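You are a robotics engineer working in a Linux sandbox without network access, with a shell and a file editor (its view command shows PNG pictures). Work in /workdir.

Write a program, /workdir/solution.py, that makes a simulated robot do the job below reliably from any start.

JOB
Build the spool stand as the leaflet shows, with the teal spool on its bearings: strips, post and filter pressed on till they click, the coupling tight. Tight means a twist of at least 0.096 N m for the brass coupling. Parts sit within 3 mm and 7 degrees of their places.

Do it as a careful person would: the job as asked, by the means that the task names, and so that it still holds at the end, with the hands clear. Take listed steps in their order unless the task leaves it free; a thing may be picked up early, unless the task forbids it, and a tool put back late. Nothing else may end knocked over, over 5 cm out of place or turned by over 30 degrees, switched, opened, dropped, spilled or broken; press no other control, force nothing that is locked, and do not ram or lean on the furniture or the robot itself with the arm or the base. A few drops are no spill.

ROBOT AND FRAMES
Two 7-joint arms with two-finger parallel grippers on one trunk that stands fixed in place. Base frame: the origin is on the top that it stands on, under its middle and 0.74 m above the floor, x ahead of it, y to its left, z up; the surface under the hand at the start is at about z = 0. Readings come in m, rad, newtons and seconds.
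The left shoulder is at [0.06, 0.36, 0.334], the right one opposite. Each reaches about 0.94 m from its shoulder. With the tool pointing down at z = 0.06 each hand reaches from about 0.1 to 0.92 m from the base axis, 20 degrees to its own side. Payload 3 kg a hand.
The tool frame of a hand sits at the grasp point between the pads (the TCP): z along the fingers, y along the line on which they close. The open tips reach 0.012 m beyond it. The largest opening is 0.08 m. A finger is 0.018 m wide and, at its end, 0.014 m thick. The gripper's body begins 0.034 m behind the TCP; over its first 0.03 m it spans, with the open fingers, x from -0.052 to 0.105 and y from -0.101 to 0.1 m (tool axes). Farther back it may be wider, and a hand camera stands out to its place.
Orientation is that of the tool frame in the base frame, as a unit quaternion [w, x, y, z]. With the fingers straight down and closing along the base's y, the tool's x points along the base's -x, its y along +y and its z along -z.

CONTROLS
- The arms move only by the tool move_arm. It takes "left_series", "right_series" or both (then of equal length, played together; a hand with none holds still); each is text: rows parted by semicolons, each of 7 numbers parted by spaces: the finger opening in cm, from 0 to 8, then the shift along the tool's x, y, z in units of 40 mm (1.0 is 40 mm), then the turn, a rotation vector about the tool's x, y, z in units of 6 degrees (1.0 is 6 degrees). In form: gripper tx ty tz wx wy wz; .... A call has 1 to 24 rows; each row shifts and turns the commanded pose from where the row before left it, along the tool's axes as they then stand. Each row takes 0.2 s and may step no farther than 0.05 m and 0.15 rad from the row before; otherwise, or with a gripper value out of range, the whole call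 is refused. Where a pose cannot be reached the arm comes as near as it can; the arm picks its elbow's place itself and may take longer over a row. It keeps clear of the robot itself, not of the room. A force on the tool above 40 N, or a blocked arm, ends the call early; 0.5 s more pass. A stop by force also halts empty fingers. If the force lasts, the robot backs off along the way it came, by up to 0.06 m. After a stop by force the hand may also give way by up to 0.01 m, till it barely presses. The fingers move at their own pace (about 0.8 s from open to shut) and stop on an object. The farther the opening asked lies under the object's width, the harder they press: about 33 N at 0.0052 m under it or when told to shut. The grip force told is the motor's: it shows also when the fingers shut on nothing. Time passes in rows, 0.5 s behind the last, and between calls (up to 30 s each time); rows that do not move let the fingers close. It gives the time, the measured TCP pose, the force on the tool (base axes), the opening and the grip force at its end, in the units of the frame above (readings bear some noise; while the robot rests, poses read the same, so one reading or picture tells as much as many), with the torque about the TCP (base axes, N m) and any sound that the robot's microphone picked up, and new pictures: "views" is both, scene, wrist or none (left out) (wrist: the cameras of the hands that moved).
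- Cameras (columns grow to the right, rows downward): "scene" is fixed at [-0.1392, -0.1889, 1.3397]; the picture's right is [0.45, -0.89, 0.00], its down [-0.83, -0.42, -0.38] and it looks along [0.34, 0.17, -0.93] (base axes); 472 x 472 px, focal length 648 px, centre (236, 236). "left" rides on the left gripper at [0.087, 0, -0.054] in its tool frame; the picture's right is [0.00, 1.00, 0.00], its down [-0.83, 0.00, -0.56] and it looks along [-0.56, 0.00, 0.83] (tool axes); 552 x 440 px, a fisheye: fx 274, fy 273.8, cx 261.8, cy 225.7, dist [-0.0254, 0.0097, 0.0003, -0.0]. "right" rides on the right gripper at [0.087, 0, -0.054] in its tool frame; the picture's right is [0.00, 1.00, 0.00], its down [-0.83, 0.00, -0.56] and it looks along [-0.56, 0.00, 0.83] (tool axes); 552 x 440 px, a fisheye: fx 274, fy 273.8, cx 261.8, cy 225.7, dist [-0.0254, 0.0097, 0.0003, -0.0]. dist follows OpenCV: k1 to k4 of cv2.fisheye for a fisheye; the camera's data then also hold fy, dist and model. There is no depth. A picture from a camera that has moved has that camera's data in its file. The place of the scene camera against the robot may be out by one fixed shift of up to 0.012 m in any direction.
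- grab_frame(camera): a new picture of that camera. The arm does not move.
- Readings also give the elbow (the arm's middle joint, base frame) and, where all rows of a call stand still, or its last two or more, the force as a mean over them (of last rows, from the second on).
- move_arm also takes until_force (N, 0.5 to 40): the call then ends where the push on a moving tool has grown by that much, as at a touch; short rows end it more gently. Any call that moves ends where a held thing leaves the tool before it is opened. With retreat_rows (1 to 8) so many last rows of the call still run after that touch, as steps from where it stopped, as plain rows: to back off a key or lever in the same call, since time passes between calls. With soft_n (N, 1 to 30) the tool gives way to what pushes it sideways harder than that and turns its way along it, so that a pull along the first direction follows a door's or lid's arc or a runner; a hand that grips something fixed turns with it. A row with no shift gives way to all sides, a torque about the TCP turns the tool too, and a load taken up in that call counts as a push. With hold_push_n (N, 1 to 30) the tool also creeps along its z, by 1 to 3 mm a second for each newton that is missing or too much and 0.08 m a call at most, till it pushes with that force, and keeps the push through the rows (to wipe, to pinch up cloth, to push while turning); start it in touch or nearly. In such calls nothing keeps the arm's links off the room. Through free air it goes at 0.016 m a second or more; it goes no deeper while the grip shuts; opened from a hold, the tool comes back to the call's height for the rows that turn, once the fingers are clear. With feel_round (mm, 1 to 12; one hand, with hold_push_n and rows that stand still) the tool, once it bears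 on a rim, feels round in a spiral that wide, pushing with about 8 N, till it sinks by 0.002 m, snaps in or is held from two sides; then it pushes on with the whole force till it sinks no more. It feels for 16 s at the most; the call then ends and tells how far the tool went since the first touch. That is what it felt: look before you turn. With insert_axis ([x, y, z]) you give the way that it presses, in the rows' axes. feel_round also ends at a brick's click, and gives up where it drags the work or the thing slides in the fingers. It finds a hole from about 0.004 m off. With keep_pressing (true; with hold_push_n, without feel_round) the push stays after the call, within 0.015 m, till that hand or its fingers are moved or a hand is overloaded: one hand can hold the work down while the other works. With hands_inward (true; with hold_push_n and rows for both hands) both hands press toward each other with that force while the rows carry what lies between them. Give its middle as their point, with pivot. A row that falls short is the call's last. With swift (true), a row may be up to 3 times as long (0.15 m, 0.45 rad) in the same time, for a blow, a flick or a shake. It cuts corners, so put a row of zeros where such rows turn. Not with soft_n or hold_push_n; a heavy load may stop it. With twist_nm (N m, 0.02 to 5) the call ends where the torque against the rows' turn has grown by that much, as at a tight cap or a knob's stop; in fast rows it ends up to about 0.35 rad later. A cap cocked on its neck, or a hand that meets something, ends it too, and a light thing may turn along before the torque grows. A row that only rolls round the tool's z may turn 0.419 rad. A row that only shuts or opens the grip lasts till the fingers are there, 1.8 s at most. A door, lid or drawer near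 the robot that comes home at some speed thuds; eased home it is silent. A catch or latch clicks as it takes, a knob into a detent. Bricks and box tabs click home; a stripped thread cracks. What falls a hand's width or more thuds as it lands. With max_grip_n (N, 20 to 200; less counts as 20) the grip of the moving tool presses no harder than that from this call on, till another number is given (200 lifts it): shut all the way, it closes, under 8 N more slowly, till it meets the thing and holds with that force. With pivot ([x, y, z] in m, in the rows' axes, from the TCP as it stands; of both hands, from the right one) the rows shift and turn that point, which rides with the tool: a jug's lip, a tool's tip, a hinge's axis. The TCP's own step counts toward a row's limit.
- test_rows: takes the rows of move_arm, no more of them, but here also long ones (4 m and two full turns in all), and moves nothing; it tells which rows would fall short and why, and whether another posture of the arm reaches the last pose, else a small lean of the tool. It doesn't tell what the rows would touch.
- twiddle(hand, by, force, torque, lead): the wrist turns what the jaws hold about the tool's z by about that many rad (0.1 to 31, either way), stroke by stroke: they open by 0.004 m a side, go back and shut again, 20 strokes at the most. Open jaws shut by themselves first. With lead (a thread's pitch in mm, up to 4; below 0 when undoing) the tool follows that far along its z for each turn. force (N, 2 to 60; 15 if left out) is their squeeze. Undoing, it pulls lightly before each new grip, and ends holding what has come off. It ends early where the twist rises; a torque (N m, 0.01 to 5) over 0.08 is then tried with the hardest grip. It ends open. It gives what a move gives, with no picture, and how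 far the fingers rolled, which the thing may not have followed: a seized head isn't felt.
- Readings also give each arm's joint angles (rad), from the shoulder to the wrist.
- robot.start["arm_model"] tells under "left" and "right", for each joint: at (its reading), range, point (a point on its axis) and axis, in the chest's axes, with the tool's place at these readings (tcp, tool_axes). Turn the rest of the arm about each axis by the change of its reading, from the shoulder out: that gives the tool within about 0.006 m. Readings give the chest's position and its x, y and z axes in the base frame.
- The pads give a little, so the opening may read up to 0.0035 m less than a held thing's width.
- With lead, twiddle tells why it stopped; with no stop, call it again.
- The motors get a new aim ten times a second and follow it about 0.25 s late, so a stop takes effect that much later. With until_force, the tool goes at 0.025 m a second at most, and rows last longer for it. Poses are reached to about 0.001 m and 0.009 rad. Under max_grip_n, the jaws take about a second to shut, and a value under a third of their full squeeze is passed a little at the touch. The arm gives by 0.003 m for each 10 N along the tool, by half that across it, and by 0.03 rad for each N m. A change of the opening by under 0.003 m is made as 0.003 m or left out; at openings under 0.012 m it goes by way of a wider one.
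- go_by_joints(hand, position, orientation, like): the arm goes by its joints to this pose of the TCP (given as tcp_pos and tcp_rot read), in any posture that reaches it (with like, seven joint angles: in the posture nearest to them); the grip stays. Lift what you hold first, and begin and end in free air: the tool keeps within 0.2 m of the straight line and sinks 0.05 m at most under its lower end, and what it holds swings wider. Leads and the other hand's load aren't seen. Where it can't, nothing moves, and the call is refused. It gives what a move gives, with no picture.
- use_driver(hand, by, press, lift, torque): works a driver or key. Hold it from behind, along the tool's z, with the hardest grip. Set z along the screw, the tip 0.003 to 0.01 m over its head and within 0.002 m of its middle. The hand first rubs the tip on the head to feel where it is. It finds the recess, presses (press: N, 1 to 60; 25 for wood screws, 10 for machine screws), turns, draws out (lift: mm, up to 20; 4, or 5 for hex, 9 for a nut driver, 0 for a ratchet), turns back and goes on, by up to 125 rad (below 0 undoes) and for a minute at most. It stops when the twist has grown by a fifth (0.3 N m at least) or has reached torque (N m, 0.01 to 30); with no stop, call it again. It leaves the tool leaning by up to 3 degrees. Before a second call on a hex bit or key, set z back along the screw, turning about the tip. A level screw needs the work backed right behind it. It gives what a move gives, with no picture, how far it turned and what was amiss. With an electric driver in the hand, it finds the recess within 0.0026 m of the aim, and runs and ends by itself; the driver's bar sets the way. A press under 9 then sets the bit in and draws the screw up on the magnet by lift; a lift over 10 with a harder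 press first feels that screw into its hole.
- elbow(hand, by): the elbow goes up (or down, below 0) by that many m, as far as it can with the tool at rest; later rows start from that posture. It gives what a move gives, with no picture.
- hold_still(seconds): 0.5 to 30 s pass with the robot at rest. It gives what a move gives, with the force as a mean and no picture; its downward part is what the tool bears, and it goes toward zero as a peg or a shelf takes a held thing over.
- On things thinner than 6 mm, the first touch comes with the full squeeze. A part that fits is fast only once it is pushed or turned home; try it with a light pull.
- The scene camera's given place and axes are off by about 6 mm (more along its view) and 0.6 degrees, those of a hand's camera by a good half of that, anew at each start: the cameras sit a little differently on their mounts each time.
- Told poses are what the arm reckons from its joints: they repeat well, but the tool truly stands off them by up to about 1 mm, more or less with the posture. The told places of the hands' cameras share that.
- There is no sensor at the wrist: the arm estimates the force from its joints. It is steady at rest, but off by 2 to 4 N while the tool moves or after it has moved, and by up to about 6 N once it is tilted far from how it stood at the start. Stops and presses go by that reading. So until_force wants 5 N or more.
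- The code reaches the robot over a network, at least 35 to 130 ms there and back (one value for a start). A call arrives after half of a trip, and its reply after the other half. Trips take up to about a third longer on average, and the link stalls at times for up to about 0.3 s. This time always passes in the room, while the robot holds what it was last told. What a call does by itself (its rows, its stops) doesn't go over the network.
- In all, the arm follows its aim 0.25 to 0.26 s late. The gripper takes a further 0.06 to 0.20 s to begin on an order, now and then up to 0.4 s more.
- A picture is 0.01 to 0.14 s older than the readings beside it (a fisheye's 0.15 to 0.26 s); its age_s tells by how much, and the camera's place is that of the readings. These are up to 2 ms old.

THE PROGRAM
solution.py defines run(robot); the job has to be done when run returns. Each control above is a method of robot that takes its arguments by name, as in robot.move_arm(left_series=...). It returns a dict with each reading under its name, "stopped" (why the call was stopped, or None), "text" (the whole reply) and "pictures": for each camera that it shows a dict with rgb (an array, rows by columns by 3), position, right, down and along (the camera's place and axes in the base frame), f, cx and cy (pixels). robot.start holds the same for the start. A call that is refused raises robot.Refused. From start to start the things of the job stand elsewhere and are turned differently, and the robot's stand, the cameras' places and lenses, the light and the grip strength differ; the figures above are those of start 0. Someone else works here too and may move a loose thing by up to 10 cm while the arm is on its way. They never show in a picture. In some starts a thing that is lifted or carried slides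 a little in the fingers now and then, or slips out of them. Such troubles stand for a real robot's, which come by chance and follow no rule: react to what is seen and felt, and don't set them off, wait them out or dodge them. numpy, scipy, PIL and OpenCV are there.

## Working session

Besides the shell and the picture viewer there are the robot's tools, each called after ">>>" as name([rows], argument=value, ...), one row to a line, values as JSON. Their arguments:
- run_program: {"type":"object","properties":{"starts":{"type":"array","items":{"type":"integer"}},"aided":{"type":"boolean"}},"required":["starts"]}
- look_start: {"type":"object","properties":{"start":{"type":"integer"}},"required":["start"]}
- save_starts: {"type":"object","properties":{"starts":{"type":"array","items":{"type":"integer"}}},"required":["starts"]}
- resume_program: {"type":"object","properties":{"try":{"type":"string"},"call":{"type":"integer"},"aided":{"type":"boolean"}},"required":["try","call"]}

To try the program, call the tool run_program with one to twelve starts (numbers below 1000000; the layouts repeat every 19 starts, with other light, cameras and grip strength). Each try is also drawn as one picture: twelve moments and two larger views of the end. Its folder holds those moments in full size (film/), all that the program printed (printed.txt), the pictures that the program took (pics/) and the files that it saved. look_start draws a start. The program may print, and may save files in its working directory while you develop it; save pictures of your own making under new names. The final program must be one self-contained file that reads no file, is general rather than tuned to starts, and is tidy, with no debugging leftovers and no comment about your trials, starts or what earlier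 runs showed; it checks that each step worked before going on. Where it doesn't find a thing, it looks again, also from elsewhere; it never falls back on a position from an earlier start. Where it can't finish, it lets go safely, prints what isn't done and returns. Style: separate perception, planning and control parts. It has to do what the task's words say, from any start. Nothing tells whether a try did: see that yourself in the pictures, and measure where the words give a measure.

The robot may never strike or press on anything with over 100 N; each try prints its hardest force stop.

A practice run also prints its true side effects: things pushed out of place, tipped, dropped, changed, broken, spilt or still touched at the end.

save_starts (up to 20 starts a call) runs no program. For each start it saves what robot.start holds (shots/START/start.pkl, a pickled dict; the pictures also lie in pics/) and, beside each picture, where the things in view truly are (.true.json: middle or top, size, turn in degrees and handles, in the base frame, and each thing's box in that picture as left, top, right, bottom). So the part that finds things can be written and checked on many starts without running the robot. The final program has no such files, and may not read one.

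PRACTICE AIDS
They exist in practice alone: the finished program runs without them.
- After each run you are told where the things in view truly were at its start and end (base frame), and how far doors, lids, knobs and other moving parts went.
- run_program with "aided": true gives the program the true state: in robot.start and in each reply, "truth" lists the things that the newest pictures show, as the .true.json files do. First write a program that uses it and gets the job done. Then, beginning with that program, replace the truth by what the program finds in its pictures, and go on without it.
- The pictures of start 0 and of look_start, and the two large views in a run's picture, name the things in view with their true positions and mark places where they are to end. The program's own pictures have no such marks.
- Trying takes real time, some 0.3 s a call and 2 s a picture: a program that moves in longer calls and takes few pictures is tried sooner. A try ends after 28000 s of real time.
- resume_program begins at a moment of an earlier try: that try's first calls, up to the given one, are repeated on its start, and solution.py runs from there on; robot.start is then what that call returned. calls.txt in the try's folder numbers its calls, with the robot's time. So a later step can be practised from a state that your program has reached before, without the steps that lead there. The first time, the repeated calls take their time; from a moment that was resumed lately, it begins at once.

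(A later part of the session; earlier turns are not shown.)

```bash
cd /workdir; cat dev/src/20_fit.py dev/src/25_find.py dev/src/30_cell.py
```

```text
# ======================================================================================
# Perception: fitting shapes to pictures
# ======================================================================================

MIN_CONTRAST = 0.06     # the least step of a key that counts as an edge, in units of the table's brightness
BRIGHTNESS_KEYS = [COLOURS.index("white"), COLOURS.index("black")]
# For each colour: its hue, how far the hue may differ, and the least saturation.
HUES = {"blue": (-134, 16, 0.33), "yellow": (46, 10, 0.42), "pink": (-9, 12, 0.35), "brass": (41, 13, 0.33),
        "red": (4, 16, 0.14), "teal": (175, 16, 0.3), "orange": (30, 10, 0.3)}


class Guess:
    """A pose that a fit may change; the spread (mm and degrees, in its carrier's axes) tells how readily."""

    def __init__(self, pose, spread):
        self.pose = self.prior = pose
        self.spread = np.maximum(np.repeat(spread, 6 // len(spread)) * np.repeat([MM, DEG], 3), 1e-7)

    def offset(self):
        return np.r_[self.pose[:3, 3] - self.prior[:3, 3], rotvec(self.pose[:3, :3] @ self.prior[:3, :3].T)]

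    def change(self, step):
        self.pose = pose_of(turn(*step[3:])[:3, :3] @ self.pose[:3, :3], self.pose[:3, 3] + step[:3])


def chained(chain):
    """The poses in the base frame of guesses that each ride on the one before."""
    return list(itertools.accumulate((guess.pose for guess in chain), np.matmul))


class Body:
    """A thing with its place: on the table (no carrier), on another body, or in the hand of that side."""

    def __init__(self, shape, pose, spread=(0, 0), carrier=None):
        self.shape, self.carrier, self.place = shape, carrier, Guess(pose, spread)

    def chain(self, tools):
        if isinstance(self.carrier, Body):
            return self.carrier.chain(tools) + [self.place]
        return ([tools[self.carrier]] if self.carrier else []) + [self.place]

    def pose(self, tools=None):
        return chained(self.chain(tools))[-1]

    def middle(self, tools=None):
        return apply(self.pose(tools), self.shape.middle)

    def doubt(self, *spread):
        """Frees the place for the next fit."""
        self.place = Guess(self.place.pose, spread)
        return self


class View:
    """A picture of a hand's camera, with the places of both hands at that moment."""

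    def __init__(self, picture, side, lens, tools, openings):
        self.side, self.lens, self.tools, self.openings = side, lens, tools, openings
        self.centre = np.array([picture["cx"], picture["cy"]])
        self.focal = np.array([picture["f"], picture["fy"]])
        self.distortion = np.r_[picture["dist"][::-1], 1]
        self.image = self.balanced(picture["rgb"])
        self.size = np.array(self.image.shape[1::-1])
        self.keyed = {}
        red, green, blue = cv2.GaussianBlur(self.image, (0, 0), 0.8).transpose(2, 0, 1)
        top, least = np.max([red, green, blue], 0), np.min([red, green, blue], 0)
        self.hue = np.degrees(np.arctan2(np.sqrt(3) * (green - blue), 2 * red - green - blue))
        self.saturation, self.brightness = (top - least) / (top + 0.15), (red + green + blue) / 3

    @staticmethod
    def balanced(rgb):
        """The picture scaled so that its commonest grey, the table's, is one in each colour."""
        image = np.asarray(rgb, np.float32)
        sample = cv2.blur(image, (5, 5))[20:340:6, 70:-70:6].reshape(-1, 3) + 1
        tint = sample / sample.mean(1, keepdims=True)
        grey = np.ones(3)
        for width in (0.3, 0.15, 0.08):
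            grey = np.median(tint[np.argsort(np.abs(tint - grey).max(1))[:int(len(tint) * (0.3 + width))]], 0)
        return image / (grey * np.median(sample.mean(1))).astype(np.float32)

    def steadied(self, *spread):
        """A copy whose fits leave this view alone; the spread tells how far its own camera may give."""
        twin = copy.copy(self)
        twin.tools = {side: Guess(tool.pose, (0, 0)) for side, tool in self.tools.items()}
        twin.lens = Guess(self.lens.pose, spread or (0, 0))
        return twin

    def key(self, colour):
        if colour not in self.keyed:
            self.keyed[colour] = self.image @ np.array(KEYS[colour], np.float32)
        return self.keyed[colour]

    def masks(self, colour):
        """The pixels of that colour, by one or more thresholds."""
        if colour == "white":
            return [(self.brightness > level) & (self.saturation < 0.3) for level in (1.15, 1.35, 1.6)]
        hue, width, saturation = HUES[colour]
        return [(np.abs((self.hue - hue + 180) % 360 - 180) < width) & (self.saturation > saturation)]

    @property
    def chain(self):
        return [self.tools[self.side], self.lens]

    @property
    def camera(self):
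        return self.tools[self.side].pose @ self.lens.pose

    def project(self, points):
        local = apply(inverse(self.camera), points)
        radius = np.hypot(local[..., 0], local[..., 1]) + 1e-12
        angle = np.arctan2(radius, local[..., 2])
        bent = angle * np.polyval(self.distortion, np.minimum(angle, 1.5) ** 2)
        return self.centre + self.focal * local[..., :2] * (bent / radius)[..., None]

    def on_level(self, pixels, height):
        """Where the rays through the pixels meet the level plane at that height."""
        flat = (pixels - self.centre) / self.focal
        bent = angle = np.linalg.norm(flat, axis=-1, keepdims=True)
        for _ in range(3):
            angle = bent / np.polyval(self.distortion, angle ** 2)
        rays = np.concatenate([unit(flat) * np.sin(angle), np.cos(angle)], -1) @ self.camera[:3, :3].T
        eye = self.camera[:3, 3]
        return eye + rays * (height - eye[2]) / np.minimum(rays[..., 2:], -1e-3)

    def shows(self, points):
        """Which points lie in the picture and are not hidden by a hand."""
        pixels = self.project(points)
        inside = ((pixels > 4) & (pixels < self.size - 5)).all(1) & (np.linalg.norm(pixels - self.centre, axis=1) < 268)
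        for side, tool in self.tools.items():
            boxes = finger_shadows(self.openings[side]) + (GRIPPER.grown(1.5 * MM) if side == self.side else PALM + WRIST)
            inside[inside] = ~boxes.moved(tool.pose).hide(self.camera[:3, 3], points[inside])
        return inside

    def sample(self, image, pixels):
        pixels = pixels.astype(np.float32)
        return cv2.remap(image, pixels[..., 0], pixels[..., 1], cv2.INTER_CUBIC, borderMode=cv2.BORDER_REPLICATE)


class Edges:
    """The edge points of one body that should show in one view, and where the picture has them."""

    def __init__(self, view, body, scene, reach):
        """scene: all bodies that may hide it or stand behind it; reach: how far to search, in pixels."""
        self.view, self.body = view, body
        shape, pose, eye = body.shape, body.pose(view.tools), view.camera[:3, 3]
        index, outward = shape.edges_seen_from(apply(inverse(pose), eye))
        points, outward = apply(pose, shape.points[index]), outward @ pose[:3, :3].T
        pixel = np.linalg.norm(points - eye, axis=1, keepdims=True) / view.focal[0]
        beside = points + outward * pixel * 2.5
        keep = view.shows(points - outward * pixel * 1.5)
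        keep[keep] = view.shows(beside[keep])
        for other in scene if keep.any() else ():
            kept = index[keep]
            local = inverse(other.pose(view.tools))
            own_eye = apply(local, eye)
            behind = other.shape.hits(own_eye, apply(local, beside[keep]))
            alike = np.array(other.shape.piece_colours) == shape.colours[kept, None]
            if other is body:
                alike |= ~shape.is_mark[kept, None] & (np.array(shape.piece_colours) >= 0)
                spoilt = other.shape.hits(own_eye, shape.points[kept]).min(1) < 0.995
            else:
                spoilt = np.minimum(behind, other.shape.hits(own_eye, apply(local, (2 * points - beside)[keep]))).min(1) < 1
                alike |= np.isin(shape.colours[kept, None], BRIGHTNESS_KEYS)
            keep[keep] = ~(spoilt | (alike & np.isfinite(behind)).any(1))
        self.index, points, outward = index[keep], points[keep], outward[keep]
        if not keep.any():
            return
        pixels = view.project(points)
        along = unit(view.project(points + 1e-4 * shape.tangents[self.index] @ pose[:3, :3].T) - pixels)
        normals = along[:, ::-1] * (1, -1)
        self.normals = normals * np.sign((normals * (view.project(points + 1e-4 * outward) - pixels)).sum(1))[:, None]
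        offsets, self.contrast = self.search(pixels, along, reach)
        self.found = pixels + self.normals * offsets[:, None]

    def search(self, pixels, along, reach):
        """Along each normal, the place where the colour's key falls most steeply, and by how much it falls."""
        steps = np.arange(-reach - 3, reach + 3.01, 0.5)
        profiles = np.zeros((len(pixels), len(steps)))
        colours = self.body.shape.colours[self.index]
        for colour in np.unique(colours):
            rows = colours == colour
            lines = pixels[rows, None] + self.normals[rows, None] * steps[:, None]
            image = self.view.key(COLOURS[colour])
            profiles[rows] = np.mean([self.view.sample(image, lines + s * along[rows, None]) for s in (-1, 0, 1)], 0)
        slopes = -ndimage.gaussian_filter1d(profiles, 1.6, axis=1, order=1, mode="nearest") * 6
        peaks = (slopes >= np.roll(slopes, 1, 1)) & (slopes > np.roll(slopes, -1, 1)) & (np.abs(steps) <= reach + 0.5)
        best = np.argmax(peaks * slopes * np.exp(-0.7 * (steps / reach) ** 2), 1).clip(1, len(steps) - 2)
        rows = np.arange(len(best))
        before, at, after = (slopes[rows, best + k] for k in (-1, 0, 1))
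        offsets = steps[best] + 0.25 * np.clip((after - before) / (2 * at - before - after + 1e-9), -1, 1)
        return offsets, at * peaks[rows, best]

    def points(self):
        return apply(self.body.pose(self.view.tools), self.body.shape.points[self.index])

    def errors(self):
        return ((self.found - self.view.project(self.points())) * self.normals).sum(1)

    def agreeing(self):
        return (np.abs(self.errors()) < 1.0) & (self.contrast > MIN_CONTRAST)

    def slopes(self):
        """For each guess on which the points' places in the picture hang, how they follow it along their normals."""
        points = self.points()
        moved = self.view.project(points[:, None] + 1e-5 * np.eye(3)) - self.view.project(points)[:, None]
        gradient = (moved * self.normals[:, None]).sum(2) / 1e-5
        for chain, sign in ((self.body.chain(self.view.tools), 1), (self.view.chain, -1)):
            for guess, pose in zip(chain, chained(chain)):
                axes = pose[:3, :3] @ guess.pose[:3, :3].T
                yield guess, sign * np.hstack([gradient @ axes, np.cross(points - pose[:3, 3], gradient) @ axes])


def fit(views, bodies, others=(), reaches=(9, 5, 2.5, 2)):
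    """Adjusts the bodies, the hands and the lenses till the edges match; gives the edges of the last round."""
    scene = list(bodies) + [body for body in others if body not in bodies]
    for reach in reaches:
        edges = [Edges(view, body, scene, reach) for view in views for body in bodies]
        edges = [e for e in edges if len(e.index)]
        guesses = list({id(g): g for e in edges for g in e.body.chain(e.view.tools) + e.view.chain}.values())
        columns = {id(guess): slice(6 * k, 6 * k + 6) for k, guess in enumerate(guesses)}
        for scale in np.array([0.5, 0.3, 0.2]) * reach if edges else ():
            spread = np.concatenate([guess.spread for guess in guesses])
            normal, pull = np.eye(len(spread)), -np.concatenate([guess.offset() for guess in guesses]) / spread
            for e in edges:
                errors, jacobian = e.errors(), np.zeros((len(e.index), len(spread)))
                for guess, slopes in e.slopes():
                    jacobian[:, columns[id(guess)]] += slopes * guess.spread
                weights = np.clip(e.contrast / (3 * MIN_CONTRAST) - 0.25, 0, 1) / (1 + (errors / scale) ** 2) ** 2
                weights = weights / max(0.8, 0.4 * reach) ** 2
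                normal += jacobian.T @ (jacobian * weights[:, None])
                pull += jacobian.T @ (weights * errors)
            change = np.linalg.solve(normal, pull) * spread
            for guess in guesses:
                guess.change(change[columns[id(guess)]])
    return edges


def agreement(edges, body, least=12):
    """The share of the body's edge points that the pictures bear out."""
    marks = np.concatenate([e.agreeing() for e in edges if e.body is body] + [np.zeros(0)])
    return marks.sum() / max(len(marks), least)


# ======================================================================================
# Perception: finding things
# ======================================================================================

LYING = (6, 6, 0.5, 0.1, 0.1, 8)        # the spread of a thing on the table


def blobs(view, kind, rest):
    """Patches of the kind's colour and size: for each, its points on the level of the part's upper half."""
    corners = apply(rest, kind.shape.corners)
    size = np.ptp(corners, axis=0)
    height = corners[:, 2].min() + 0.7 * size[2]
    for mask in view.masks(kind.colour):
        count, labels, stats, _ = cv2.connectedComponentsWithStats(cv2.morphologyEx(mask.astype(np.uint8), cv2.MORPH_CLOSE, np.ones((3, 3))))
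        for label in np.nonzero(stats[1:, cv2.CC_STAT_AREA] >= 20)[0] + 1:
            x, y, width, depth, area = stats[label]
            pixels = np.argwhere(labels[y:y + depth, x:x + width] == label)[::1 + area // 600, ::-1] + (x, y)
            points = view.on_level(pixels, height)
            if np.linalg.norm(points.mean(0)[:2] - view.camera[:2, 3]) > 1.3 * (view.camera[2, 3] - height):
                continue
            _, sides, _ = cv2.minAreaRect(points[:, :2].astype(np.float32))
            slack = 0.6 * size[2] + 6 * MM
            if all(0.55 * wanted < seen < 1.15 * wanted + slack for seen, wanted in zip(sorted(sides), sorted(size[:2]))):
                yield points


def covered(view, body, points):
    """The share of the points that lie, as the camera sees them, on the body."""
    local = inverse(body.pose(view.tools))
    return np.isfinite(body.shape.hits(apply(local, view.camera[:3, 3]), apply(local, points)).min(1)).mean()


def poses_on_blob(kind, rest, points):
    """First guesses of how a part lies whose patch has these points."""
    centre, sides, angle = cv2.minAreaRect(points[:, :2].astype(np.float32))
    yaw = angle * DEG + (sides[1] > sides[0]) * np.pi / 2
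    size = np.ptp(apply(rest, kind.shape.corners), axis=0)
    turns = 1 if kind.name == "bearing" else 2 if size[0] > 1.8 * size[1] and kind.name != "spool" else 8
    return [shift(*centre) @ turn(z=yaw + k * 2 * np.pi / turns) @ rest for k in range(turns)]


def find(kind, views, others=(), rests=None):
    """The parts of this kind that lie in view, as (score, body), the likeliest first."""
    steady = [view.steadied() for view in views]
    found = []
    for rest in rests or kind.rests[:1]:
        patches = [(view, points) for view in steady for points in blobs(view, kind, rest)]
        tried = []
        for view, points in sorted(patches, key=lambda p: np.linalg.norm(p[1].mean(0) - p[0].camera[:3, 3])):
            if sum(np.linalg.norm(points.mean(0) - middle) < 0.6 * kind.shape.radius for middle in tried) >= 2:
                continue
            tried.append(points.mean(0))
            span = kind.shape.radius / np.linalg.norm(points.mean(0) - view.camera[:3, 3]) * view.focal[0]
            trials = []
            for pose in poses_on_blob(kind, rest, points):
                body = Body(kind.shape, pose, (10, 10, 0.5, 0.1, 0.1, 20))
                edges = fit([view], [body], others, np.clip(span * np.array([0.3, 0.2, 0.1, 0.03]), 2, 16))
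                trials.append((agreement(edges, body) + covered(view, body, points), body))
            score, body = max(trials, key=lambda trial: trial[0])
            if score > 1.3:
                edges = fit([view.steadied(3, 0.4) for view in views], [body], others, (4, 2.5, 2))
                found.append((agreement(edges, body) + covered(view, body, points) / 2 - 0.5, body))
    best = []
    for score, body in sorted(found, key=lambda item: -item[0]):
        if all(np.linalg.norm(body.middle() - other.middle()) > 0.02 + 0.15 * kind.shape.radius for _, other in best):
            best.append((score, body.doubt(*LYING)))
    return best


def find_table_edges(views):
    """The y of the table's left edge and the x of its far edge, from the orange band; None where it is not seen."""
    points = []
    for view in views:
        mask = view.masks("orange")[0].astype(np.uint8)
        thin = mask & ~cv2.dilate(cv2.morphologyEx(mask, cv2.MORPH_OPEN, np.ones((9, 9))), np.ones((5, 5)))
        points.append(view.on_level(np.argwhere(thin)[:, ::-1], 0)[:, :2])
    points = np.vstack(points)
    edges = []
    for axis, least in ((1, 0.42), (0, 0.6)):
        kept = points[(points[:, axis] > least) & (np.abs(points) < 1.3).all(1)]
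        places = np.arange(least, 1.3, 0.004)
        lengths = [len(np.unique((kept[np.abs(kept[:, axis] - place) < 0.008, 1 - axis] / 0.01).round())) for place in places]
        near = kept[np.abs(kept[:, axis] - places[np.argmax(lengths)]) < 0.012, axis]
        edges.append(np.median(near) if max(lengths) >= 12 else None)
    return edges


def find_leaflet(views, far_edge, beside):
    """The leaning leaflet that stands before the far edge, within 0.25 m of that y; as (score, body)."""
    attitude = turn(z=-np.pi / 2) @ turn(x=LEAFLET_SLOPE)
    places = np.array([(x, y, 0) for x in far_edge - np.arange(0.17, 0.28, 0.006) for y in beside + np.arange(-0.25, 0.25, 0.008)])
    low = LEAFLET.points[:, 1] < 0.15
    points = apply(attitude, LEAFLET.points[low]) + places[:, None]
    outward = 0.008 * LEAFLET.others[low] @ attitude[:3, :3].T
    scores = np.zeros(len(places))
    for view in views:
        inner, outer = (view.sample(view.key("white") + 2 * view.key("brass"), view.project(points + s * outward)) for s in (-1, 1))
        scores += (np.clip(inner - outer, -0.2, 0.4) * view.shows(points.reshape(-1, 3)).reshape(inner.shape)).sum(1)
    body = Body(LEAFLET, shift(*places[np.argmax(scores)]) @ attitude, (10, 10, 0.5, 0.1, 0.1, 4))
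    return agreement(fit([view.steadied(2, 0.3) for view in views], [body], (), (10, 6, 4, 2)), body), body


# ======================================================================================
# What is known of the room and the things in it
# ======================================================================================

TABLE = Boxes.spans((-400, 1200, -1500, 1500, -100, 0))
CAMERA_POLE = Boxes.spans((-60, 48, -48, 48, 0, 70), (-150, 55, -45, 45, 70, 130), (-250, 20, -120, 45, 130, 1300))


class Part(Body):
    """A body of the kit."""

    def __init__(self, kind, pose):
        super().__init__(kind.shape, pose, LYING)
        self.kind = kind

    def hand_to(self, carrier, pose, *spread):
        self.carrier, self.place = carrier, Guess(pose, spread)


class Cell:
    """The fixed obstacles and the parts."""

    def __init__(self, hands):
        """Till the survey has told more, only the air between and above the hands counts as free."""
        self.left_edge = max(hands["left"][1, 3] + 0.125, 0.49)
        self.far_edge = max(hand[0, 3] for hand in hands.values()) + 0.07
        self.fixtures = Boxes.spans((100, 1200, -1500, 1500, 0, 190))
        self.parts = []

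    def room(self):
        walls = Boxes.spans((-400, 1200, self.left_edge / MM + 5, 2000, 0, 1500), (self.far_edge / MM + 5, 2000, -1500, 1500, 0, 1500))
        return TABLE + CAMERA_POLE + walls + self.fixtures

    def of_kind(self, name):
        return [part for part in self.parts if part.kind.name == name]

    def held_by(self, side):
        return next((part for part in self.parts if part.carrier == side), None)

    def standing(self):
        return [part for part in self.parts if part.carrier not in SIDES]

    def obstacles(self, without=()):
        return sum((part.shape.boxes.moved(part.pose()) for part in self.standing() if part not in without), self.room())

    def is_open_table(self, body):
        """Whether a body lies on the table, clear of the fixtures and of the other parts."""
        middle = body.middle()
        others = [part for part in self.standing() if part.kind.name != "base" or middle[2] < BASE_TOP * MM]
        boxes = sum((part.shape.boxes.moved(part.pose()) for part in others), self.fixtures + CAMERA_POLE)
        return -0.1 < middle[0] < self.far_edge and middle[1] < self.left_edge and boxes.distances(middle[None]).min() > 3 * MM


def furnish(cell, views, far_views):
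    """Enters the walls, the leaflet, the base and the spool into the cell."""
    left_edge, far_edge = find_table_edges(views + far_views)
    bases, spools = (find(KINDS[name], views) for name in ("base", "spool"))
    if None in (left_edge, far_edge) or not bases or bases[0][0] < 0.6 or not spools or spools[0][0] < 0.5:
        raise Trouble("the table's edges, the base or the spool are not in sight")
    base, spool = Part(KINDS["base"], bases[0][1].pose()), Part(KINDS["spool"], spools[0][1].pose())
    score, leaflet = find_leaflet(views, far_edge, base.middle()[1])
    if score < 0.4:
        raise Trouble("the leaflet is not in sight")
    # To the right of the spool lie the things of another job, with a leaflet of their own.
    corner = apply(leaflet.pose(), (0.21, 0, 0))
    other_leaflet = Boxes.spans((0, 900, 0, 324, -200, 2)).moved(shift(*corner) @ turn(z=-np.pi / 2) @ turn(x=LEAFLET_SLOPE))
    other_things = Boxes.spans((250, 600, -1200, spool.middle()[1] / MM - 75, 0, 45))
    cell.left_edge, cell.far_edge, cell.parts = left_edge, far_edge, [base, spool]
    cell.fixtures = LEAFLET.boxes.moved(leaflet.pose()) + other_leaflet + other_things


def loose_parts(cell, kind, views, count, rests=None):
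    """Enters up to so many parts of this kind that the views show on the open table."""
    found = []
    for score, body in find(kind, views, cell.standing(), rests):
        if score > 0.3 and len(found) < count and cell.is_open_table(body):
            found.append(Part(kind, body.pose()))
            cell.parts.append(found[-1])
    return found
```

```bash
cd /workdir; cat dev/src/40_kin.py dev/src/45_grasps.py
```

```text
# ======================================================================================
# Planning: the arms' kinematics, clearances and paths
# ======================================================================================

# Modified Denavit-Hartenberg rows (a, d, alpha) from the shoulder out, and the tool's length.
LINKS = [(0, 0, 0), (0, 0, -np.pi / 2), (0, 0.316, np.pi / 2), (0.0825, 0, np.pi / 2),
         (-0.0825, 0.384, -np.pi / 2), (0, 0, np.pi / 2), (0.088, 0, np.pi / 2)]
TOOL_LENGTH = 0.207
JOINT_ZERO = np.array([0, 0, 0, 0, 0, np.pi, np.pi])

# Balls that cover the links: (link, x, y, z, radius).
LINK_BALLS = np.array([
    (0, 0, -0.07, 0, 0.06), (1, 0, 0, 0.07, 0.06), (1, 0, -0.09, 0.02, 0.06), (1, 0, -0.17, 0, 0.06),
    (2, 0, 0, -0.08, 0.06), (2, 0.04, 0.04, -0.02, 0.06), (2, 0.0825, 0.06, 0, 0.055),
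    (3, 0, 0, 0.06, 0.055), (3, -0.05, 0.05, 0.03, 0.06), (3, -0.0825, 0.10, 0, 0.06),
    (4, 0, 0, -0.22, 0.06), (4, 0, 0.05, -0.17, 0.05), (4, 0, 0.08, -0.12, 0.04), (4, 0, 0.085, -0.06, 0.042),
    (4, 0, 0.08, 0, 0.055), (4, 0, 0.035, 0, 0.05), (5, 0, 0, 0, 0.05), (5, 0.045, 0, 0, 0.05),
    (5, 0.088, 0.045, 0, 0.052), (5, 0.088, -0.01, 0, 0.05), (6, 0, 0, 0.075, 0.047),
    (6, 0.045, 0.02, 0.08, 0.028), (6, 0.045, -0.02, 0.08, 0.028)])
WRIST_BALLS = LINK_BALLS[:, 0] >= 5
ARM_MARGIN = 0.015


class Kinematics:
    """Forward and inverse kinematics of one arm."""

    def __init__(self, side, start):
        model = start["arm_model"][side]
        mirror = np.sign(model["axis"][0][2])
        self.signs = np.array([mirror, 1, mirror, -1, mirror, -1, mirror])
        self.shoulder = np.add(start["chest position"], model["point"][0])
        self.low, self.high = np.array(model["range"]).T

    @staticmethod
    def link(index, angles):
        a, d, alpha = LINKS[index]
        c, s, ca, sa = np.cos(angles), np.sin(angles), np.cos(alpha), np.sin(alpha)
        out = np.zeros((len(angles), 4, 4))
        out[:, 0, 0], out[:, 0, 1] = c, -s
        out[:, 1, 0], out[:, 1, 1], out[:, 2, 0], out[:, 2, 1] = s * ca, c * ca, s * sa, c * sa
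        out[:, 1, 2], out[:, 2, 2], out[:, :, 3] = -sa, ca, (a, -d * sa, d * ca, 1)
        return out

    def frames(self, joints):
        """For each posture, the frames of the seven links and of the tool."""
        angles = np.atleast_2d(joints) * self.signs + JOINT_ZERO
        frame, out = shift(*self.shoulder), []
        for index in range(7):
            frame = frame @ self.link(index, angles[:, index])
            out.append(frame)
        return np.stack(out + [frame @ shift(z=TOOL_LENGTH)], 1)

    def tool(self, joints):
        return self.frames(joints)[0, 7]

    @staticmethod
    def balls(frames):
        links = frames[:, LINK_BALLS[:, 0].astype(int)]
        return np.einsum("nbij,bj->nbi", links[..., :3, :3], LINK_BALLS[:, 1:4]) + links[..., :3, 3]

    def slack(self, joints):
        """How far the nearest joint is from its limit."""
        return np.minimum(joints - self.low, self.high - joints).min(-1)

    def strain(self, joints):
        """How awkward postures are: joints near their limits, the elbow low or stretched, the wrist twisted."""
        room = np.minimum(joints - self.low, self.high - joints)
        room[..., 3] += 0.15
        return ((np.maximum(0.45 - room, 0) ** 2).sum(-1) * 12 + 0.6 * joints[..., 2] ** 2 + 0.12 * joints[..., 4] ** 2
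                + 0.08 * joints[..., 0] ** 2 + 6 * np.maximum(1.0 - joints[..., 3], 0) ** 2)

    def postures(self, pose, slack=0.06):
        """Postures that reach the pose, over the last joint's range, the easiest first."""
        last = np.arange(self.low[6], self.high[6], 0.04) * self.signs[6] + np.pi
        wrist = pose @ shift(z=-TOOL_LENGTH) @ np.linalg.inv(self.link(6, last))
        back = np.einsum("ni,nij->nj", self.shoulder - wrist[:, :3, 3], wrist[:, :3, :3])
        upper, fore = complex(-LINKS[3][0], -LINKS[2][1]), complex(LINKS[4][0], LINKS[4][1])
        cosine = (abs(upper) ** 2 + abs(fore) ** 2 - (back ** 2).sum(1)) / (2 * abs(upper) * abs(fore))
        elbow = np.angle(upper) - np.angle(fore) + np.arccos(np.clip(cosine, -1, 1))
        span = upper * np.exp(-1j * elbow) - fore
        sine = back[:, 2] / (span.real + 1e-12)
        keep = (np.abs(cosine) < 1) & (np.abs(sine) < 1)
        last, wrist, back, elbow, span, sine = (v[keep] for v in (last, wrist, back, elbow, span, sine))
        found = []
        for roll in (np.arcsin(sine), np.pi - np.arcsin(sine)):
            bend = np.arctan2(span.imag, span.real * np.cos(roll)) - np.arctan2(back[:, 1], back[:, 0])
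            outer = self.link(3, elbow) @ self.link(4, roll) @ self.link(5, bend)
            r = wrist[:, :3, :3] @ outer[:, :3, :3].transpose(0, 2, 1)
            for s in (1, -1):
                found.append(np.stack([np.arctan2(s * r[:, 1, 2], s * r[:, 0, 2]),
                                       s * np.arccos(np.clip(r[:, 2, 2], -1, 1)),
                                       np.arctan2(s * r[:, 2, 1], -s * r[:, 2, 0]), elbow, roll, bend, last], 1))
        middle = (self.low + self.high) / 2
        joints = ((np.concatenate(found) - JOINT_ZERO) * self.signs - middle + np.pi) % (2 * np.pi) - np.pi + middle
        joints = joints[self.slack(joints) > slack]
        return joints[np.argsort(self.strain(joints))]

    def follow(self, joints, poses):
        """The postures with which the arm follows the poses by the least joint motion; None where it cannot."""
        out = []
        for pose in poses:
            for _ in range(6):
                frames = self.frames(joints)[0]
                error = np.r_[pose[:3, 3] - frames[7, :3, 3], rotvec(pose[:3, :3] @ frames[7, :3, :3].T)]
                if np.abs(error).max() < 3e-4:
                    break
                axes = frames[:7, :3, 2] * self.signs[:, None]
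                jacobian = np.vstack([np.cross(axes, frames[7, :3, 3] - frames[:7, :3, 3]).T, axes.T])
                joints = joints + jacobian.T @ np.linalg.solve(jacobian @ jacobian.T + 1e-4 * np.eye(6), error)
            else:
                return None
            if self.slack(joints) < 0.02:
                return None
            out.append(joints)
        return np.array(out)


class Clearance:
    """Tells how far one arm, with its hand and load, stays from the room, itself and the other arm."""

    def __init__(self, kinematics, opening, things, load=Boxes(), margin=3 * MM):
        """things: the boxes to avoid; load: boxes in the tool frame."""
        self.kinematics, self.things = kinematics, things
        self.hand = PALM.grown(margin) + finger_boxes(opening) + load
        self.foot = arm_foot(kinematics.shoulder)
        self.far_hand, self.far_balls = Boxes(), np.zeros((0, 4))

    def beside(self, other, joints, with_hand=False):
        """The same, while the other arm stands in that posture; its hand counts for this hand only if told so."""
        both, frames = copy.copy(self), other.kinematics.frames(joints)
        both.far_hand = other.hand.moved(frames[0, 7])
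        both.far_balls = np.c_[other.kinematics.balls(frames)[0], LINK_BALLS[:, 4]]
        both.things = self.things + both.far_hand if with_hand else self.things
        return both

    def of_hand(self, tools):
        """Clearance of the hand alone at these tool poses, up to 5 cm."""
        boxes = tools[:, None] @ self.hand.poses
        things = self.things + self.foot
        reach = np.linalg.norm(self.hand.halves, axis=1)
        near = things.distances(boxes[..., :3, 3]) - reach[:, None] < 0.05
        n, h, t = np.nonzero(near)
        gaps = np.full(len(tools), 0.05)
        if len(n):
            np.minimum.at(gaps, n, box_gaps(boxes[n, h], self.hand.halves[h], things.poses[t], things.halves[t]))
        if len(self.far_balls):
            gaps = np.minimum(gaps, self.hand_to_balls(tools, self.far_balls[None, :, :3], self.far_balls[:, 3]))
        return gaps

    def hand_to_balls(self, tools, centres, radii):
        local = (centres - tools[:, None, :3, 3]) @ tools[:, :3, :3]
        return (self.hand.distances(local).min(-1) - radii).min(-1) - 5 * MM

    def of_arm(self, joints):
        """Clearance of the links in these postures."""
        frames = self.kinematics.frames(joints)
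        balls, radii = self.kinematics.balls(frames), LINK_BALLS[:, 4] + ARM_MARGIN
        gaps = ((self.things.near(balls, 0.15) + self.far_hand + TABLE).distances(balls[:, 2:]).min(-1) - radii[2:]).min(-1)
        gaps = np.minimum(gaps, (self.foot.distances(balls[:, 12:]).min(-1) - radii[12:]).min(-1))
        gaps = np.minimum(gaps, self.hand_to_balls(frames[:, 7], balls[:, :12], LINK_BALLS[:12, 4]))
        pairs = np.linalg.norm(balls[:, WRIST_BALLS, None] - balls[:, None, :4], axis=-1)
        gaps = np.minimum(gaps, (pairs - LINK_BALLS[WRIST_BALLS, 4, None] - LINK_BALLS[:4, 4]).min((1, 2)))
        if len(self.far_balls):
            pairs = np.linalg.norm(balls[:, :, None] - self.far_balls[:, :3], axis=-1)
            gaps = np.minimum(gaps, (pairs - radii[:, None] - self.far_balls[:, 3]).min((1, 2)))
        return gaps

    def from_other_arm(self, joints):
        """How far the arm and its hand stay from the other arm and its hand."""
        frames = self.kinematics.frames(joints)
        balls, hand = self.kinematics.balls(frames)[0], self.hand.moved(frames[0, 7])
        pairs = np.linalg.norm(balls[:, None] - self.far_balls[:, :3], axis=-1) - LINK_BALLS[:, 4:] - self.far_balls[:, 3]
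        return min(pairs.min(), (self.far_hand.distances(balls) - LINK_BALLS[:, 4:]).min(), hand.gaps(self.far_hand).min(),
                   (hand.distances(self.far_balls[:, :3]) - self.far_balls[:, 3:]).min())

    def of(self, joints):
        return np.minimum(self.of_arm(joints), self.of_hand(self.kinematics.frames(joints)[:, 7]))


def arm_foot(shoulder):
    """The fixed column under a shoulder."""
    foot = Boxes.spans((-155, 10, -97, 97, 0, 25), (-155, 72, -48, 48, 0, 140), (-130, 48, -72, 72, 0, 140),
                       (-58, 58, -58, 58, 140, 280))
    return foot.moved(shift(shoulder[0], shoulder[1]))


def waiting_postures(kinematics, rng):
    """Easy postures with the hand in the air on the arm's own side."""
    postures = []
    for _ in range(400):
        place = rng.uniform((0.25, -0.25, 0.18), (0.55, 0.2, 0.45)) * (1, np.sign(kinematics.shoulder[1]), 1)
        tool = shift(*place + (0, kinematics.shoulder[1], 0)) @ turn(z=rng.uniform(-2, 2)) @ DOWN @ turn(y=rng.uniform(0, 0.5))
        postures += list(kinematics.postures(tool, 0.3)[:1])
    return np.array(postures)


def plan_line(clearance, poses, near=None, tries=12):
    """Finds postures for straight moves through the poses; gives (cost, first posture, last posture) or None."""
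    kinematics = clearance.kinematics
    way = [poses[0]] + [p for a, b in zip(poses, poses[1:]) for p in between(a, b, 0.015, 0.12)]
    if clearance.of_hand(np.array(way)).min() < 0:
        return None
    ends = kinematics.postures(way[-1])
    if not len(ends) or not len(kinematics.postures(way[0])):
        return None
    ends = ends[::1 + len(ends) // 60]
    gaps = clearance.of_arm(ends)
    costs = kinematics.strain(ends) + 40 * np.maximum(0.02 - gaps, 0)
    if near is not None:
        costs = costs + 0.25 * np.linalg.norm(ends - near, axis=1)
    tried = []
    for index in np.argsort(costs):
        if gaps[index] < 0 or any(np.abs(ends[index] - q).max() < 0.15 for q in tried):
            continue
        tried.append(ends[index])
        back = kinematics.follow(ends[index], way[::-1])
        if back is not None and clearance.of_arm(back).min() > 0 and kinematics.slack(back).min() > 0.05:
            return costs[index] + 0.3 * kinematics.strain(back[-1]), back[-1], ends[index]
        if len(tried) >= tries:
            break
    return None


def plan_run(clearance, posture, way):
    """The posture at the end of the free part of a straight run from this posture; way is a shift in the base frame."""
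    kinematics = clearance.kinematics
    start = kinematics.tool(posture)
    least = min(clearance.of(posture)[0] - 1 * MM, 0.01)
    for tool in between(start, shift(*way) @ start, 0.02, 1):
        onward = kinematics.follow(posture, [tool])
        if onward is None or kinematics.slack(onward[0]) < 0.1 or clearance.of(onward)[0] < least:
            break
        posture = onward[0]
    return posture


def plan_path(clearance, start, goal, rng, wanted=0.025):
    """Postures between which straight joint moves lead from start to goal; None if none are found."""
    kinematics = clearance.kinematics
    ends = np.array([start, goal])
    end_gaps = np.minimum(clearance.of(ends), wanted) - 2 * MM
    levers = np.array([0.6, 0.6, 0.5, 0.5, 0.25, 0.25, 0.12])

    def free(a, b):
        steps = np.linspace(a, b, 2 + int(np.abs(b - a) @ levers / 0.025))
        away = np.abs(steps[:, None] - ends) @ levers
        needed = np.minimum((end_gaps + 0.06 * away).min(1), wanted)
        return all((clearance.of(steps[k::4]) >= needed[k::4]).all() for k in (2, 0, 1, 3) if len(steps) > k)

    def shorten(path):
        out = [path[0]]
        while len(path) > 1:
            index = next(i for i in range(len(path) - 1, 0, -1) if i == 1 or free(path[0], path[i]))
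            path = path[index:]
            out.append(path[0])
        return out

    if free(start, goal):
        return [goal]
    trees = [([start], [-1]), ([goal], [-1])]
    for attempt in range(1500):
        spread = 0.25 + min(attempt / 200, 1.0)
        aim = start + rng.random() * (goal - start) + rng.normal(size=7) * spread - np.array([0, 0.3, 0, 0.2, 0, 0, 0])
        aim = np.clip(aim, kinematics.low + 0.12, kinematics.high - 0.12)
        if clearance.of(aim)[0] < wanted or kinematics.tool(aim)[2, 3] < 0.12:
            continue
        joined = []
        for nodes, parents in trees:
            index = int(np.argmin(np.abs(np.array(nodes) - aim) @ levers))
            if free(nodes[index], aim):
                nodes.append(aim)
                parents.append(index)
                joined.append(len(nodes) - 1)
        if len(joined) == 2:
            halves = []
            for (nodes, parents), index in zip(trees, joined):
                halves.append([])
                while index >= 0:
                    halves[-1].append(nodes[index])
                    index = parents[index]
            return shorten(halves[0][::-1] + halves[1][1:])[1:]
    return None


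# ======================================================================================
# Planning: grasps, hand-overs and places to look from
# ======================================================================================

X, Y, Z = np.eye(3)


class Grasp:
    """Where the tool is in a part's own frame, how wide the part is there, and how far the fingers open for it."""

    def __init__(self, tip, approach, camera, width, tilt=0.0, spare=8.0):
        """tip: the deepest point of the finger tips, in mm. A tilt above zero, in degrees, raises the camera."""
        raised = 9 * MM * abs(np.sin(tilt * DEG))
        square = from_axes(np.cross(approach, camera), approach, np.multiply(tip, MM))
        self.pose = square @ shift(z=-raised) @ turn(y=tilt * DEG) @ shift(z=-TIP)
        self.width, self.opening, self.tilt = width * MM, min(width + spare, 80) * MM, tilt

    def hand(self, opening):
        return (PALM + WRIST + finger_boxes(opening)).moved(self.pose)


def spins(count):
    return [turn(z=2 * np.pi * k / count) for k in range(count)]


class Handling:
    """How a kind of part is handled: grasps to pick it up, grasps to fit it, and the turns that leave it the same."""

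    def __init__(self, picks, holds, symmetries):
        self.picks, self.holds, self.symmetries = picks, holds, symmetries

    def pairs(self):
        """The picks and holds that leave room for each other, with the room between the hands' bodies."""
        for pick, hold in itertools.product(self.picks, self.holds):
            gaps = pick.hand(pick.opening).gaps(hold.hand(hold.opening))
            room = min(gaps[:-4].min(), gaps[:, :-4].min())
            if gaps.min() > 1.5 * MM and room > 6 * MM:
                yield pick, hold, room


HANDLING = {
    "frame": Handling([Grasp((0, -9.5, 9.5), -Z, -Y, 28, tilt) for tilt in (-10, -20, -30)],
                      [Grasp((0, 1, 4), -Y, s * X, 8, tilt, 7) for s in (1, -1) for tilt in (0, 15, -15)], [UPRIGHT]),
    "bearing": Handling([Grasp((0, 0, -3), -Z, s * X, 22, 0, 6) for s in (1, -1)],
                        [Grasp((0, -10, -4.8), -Y, -Z, 22, tilt, 6) for tilt in (-20, -30)], spins(12)),
    "strip": Handling([Grasp((s * 40, 0, 1.2), -Z, s * X, 28, tilt) for s in (1, -1) for tilt in (-15, -25, -32)],
                      [Grasp((0, 9.5, 4.5), -Y, s * X, 9, 0, 7) for s in (1, -1)], spins(2)),
    "post": Handling([Grasp((0, -7, 24), -Y, -Z, 26, tilt) for tilt in (0, -15, -28)],
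                     [Grasp((0, 0, 52), -Z, s * X, 20, tilt) for s in (1, -1) for tilt in (0, 15)], spins(2)),
    "coupling": Handling([Grasp((0, -7, -4), -Y, -Z, 20.8, tilt) for tilt in (-10, -20)],
                         [Grasp((0, 0, 6.5), -Z, s * X, 18) for s in (1, -1)], spins(6)),
    "filter": Handling([Grasp((0, -8, 0), -Y, -Z, 22, tilt) for tilt in (-10, -20)],
                       [Grasp((0, 0, 12), -Z, s * X, 22) for s in (1, -1)], spins(12)),
}


class Seat:
    """Where a part belongs on its carrier, and the way there: offsets in the carrier's axes, in mm, the farthest first."""

    def __init__(self, carrier, pose, *way):
        self.carrier, self.pose, self.way = carrier, pose, np.array(way) * MM

    def at(self, offset=(0, 0, 0)):
        """The part's pose in the base frame when it stands off its place by that much."""
        return self.carrier.pose() @ shift(*offset) @ self.pose


PICK_HEIGHT = 0.065


def plan_pick(clearance, pose, grasp, symmetries, near=None):
    """The easiest way to come down on a part with this grasp: (cost, symmetry, posture above it), or None."""
    plans = []
    for symmetry in symmetries:
        tool = pose @ symmetry @ grasp.pose
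        plan = tool[2, 2] < -0.75 and plan_line(clearance, [shift(z=PICK_HEIGHT) @ tool, tool], near, tries=5)
        if plan:
            plans.append((plan[0], symmetry, plan[1]))
    return min(plans, key=lambda plan: plan[0], default=None)


def plan_fitting(clearance, seat, hold, symmetries):
    """The easiest way to bring a part to its seat; hold is the tool in the part's frame. Gives (cost, symmetry, posture)."""
    plans = []
    for symmetry in symmetries:
        tools = [seat.at(offset) @ symmetry @ hold for offset in seat.way]
        plan = tools[0][2, 2] < -0.75 and plan_line(clearance, tools, tries=5)
        if plan:
            plans.append((plan[0] + 2 * (1 + tools[0][2, 2]), symmetry, plan[1]))
    return min(plans, key=lambda plan: plan[0], default=None)


def plan_transfers(cell, kinematics, part, seat):
    """The ways to pick the part with one hand and fit it with the other, as (cost, picking side, pick, hold), the best first."""
    handling, plans = HANDLING[part.kind.name], []
    things = cell.obstacles(without=[part])
    for side in SIDES:
        picks = {pick: plan_pick(Clearance(kinematics[side], pick.opening, things), part.pose(), pick, handling.symmetries)
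                 for pick in handling.picks}
        holds = {hold: plan_fitting(Clearance(kinematics[OTHER[side]], hold.opening, things), seat, hold.pose, handling.symmetries)
                 for hold in handling.holds if any(picks.values())}
        plans += [(picks[pick][0] + holds[hold][0] + 40 * max(0.025 - room, 0), side, pick, hold)
                  for pick, hold, room in handling.pairs() if picks[pick] and holds[hold]]
    return sorted(plans, key=lambda plan: plan[0])


def plan_handover(clearances, giver, pick, hold, near, rng, wanted=12):
    """A pose in the air at which one hand can take the part from the other.

    Gives (cost, the part's pose, the giver's posture, the taker's posture before it closes in), or None.
    """
    taker = OTHER[giver]
    found = []
    for attempt in range(4000):
        place = near + rng.normal(size=3) * (0.05, 0.07, 0.03) * (1 + attempt / 1500)
        part = pose_of(Rotation.random(rng=rng).as_matrix(), place)
        tools = {giver: part @ pick.pose, taker: part @ hold.pose}
        if max(tool[2, 2] for tool in tools.values()) > -0.25 or tools["left"][1, 2] > tools["right"][1, 2]:
            continue
        if not all(len(clearances[side].kinematics.postures(tool, 0.3)) for side, tool in tools.items()):
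            continue
        away = {side: tool @ shift(z=-HANDOVER_RUN) for side, tool in tools.items()}
        giving = plan_line(clearances[giver], [away[giver], tools[giver]], tries=2)
        taking = giving and plan_line(clearances[taker].beside(clearances[giver], giving[2]), [away[taker], tools[taker]], tries=2)
        if taking:
            found.append((giving[0] + taking[0] + 3 * np.linalg.norm(place - near), part, giving[2], taking[1]))
        if len(found) >= wanted:
            break
    return min(found, key=lambda plan: plan[0], default=None)


HANDOVER_RUN = 0.055


def viewpoints(target, distances, slants):
    """Tool poses whose camera has the target well in sight, from these distances and angles off the vertical."""
    for yaw, distance, slant, low in itertools.product(np.arange(18) * 20 * DEG, distances, slants, (-15, 0, 15)):
        tilt = 34 + low - slant
        tool = turn(z=yaw) @ DOWN @ turn(y=tilt * DEG)
        if -28 <= tilt <= 40:
            yield shift(*target - apply(tool @ LENS @ turn(x=-low * DEG), (0, 0, distance))) @ tool


def plan_look(clearance, tools, penalty, near, wanted=6):
    """Of the tool poses, one that is easy to reach and has a small penalty; gives its posture or None."""
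    tools = np.array(list(tools))
    tools = tools[clearance.of_hand(tools) > 10 * MM]
    options = []
    for tool in tools:
        postures = clearance.kinematics.postures(tool, 0.15)[:40:4]
        if len(postures):
            costs = penalty(tool) + clearance.kinematics.strain(postures) + 0.3 * np.linalg.norm(postures - near, axis=1)
            options.append((costs.min(), postures[np.argsort(costs)]))
    for _, postures in sorted(options, key=lambda option: option[0]):
        free = clearance.of_arm(postures) > 10 * MM
        if free.any():
            return postures[free][0]
    return None


def frame_seat(base, side):
    attitude = turn(z=np.pi * (side < 0)) @ from_axes(Z, X, ((SLOT_X - PLATE / 2) * MM, 0, (BASE_TOP + SHOULDER) * MM))
    return Seat(base, shift(y=SLOT_Y * MM) @ attitude, (0, 0, 70), (0, 0, 0))


def bearing_seat(frame, end):
    return Seat(frame, shift(end * PIN_X * MM, 0, 13 * MM) @ turn(y=np.pi), (0, 50, 19), (0, 0, 19), (0, 0, 0))


def strip_seat(frame):
    return Seat(frame, shift(z=17 * MM), (0, 55, 13), (0, 0, 13), (0, 0, 9.5))


def post_seat(base):
    return Seat(base, shift(0, SOCKET_Y * MM, 4 * MM), (0, 0, 65), (0, 0, 0))


def coupling_seat(post):
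    return Seat(post, shift(z=70 * MM), (0, 0, 50), (0, 0, 0))


def filter_seat(coupling):
    return Seat(coupling, shift(z=16 * MM), (0, 0, 45), (0, 0, 0))
```

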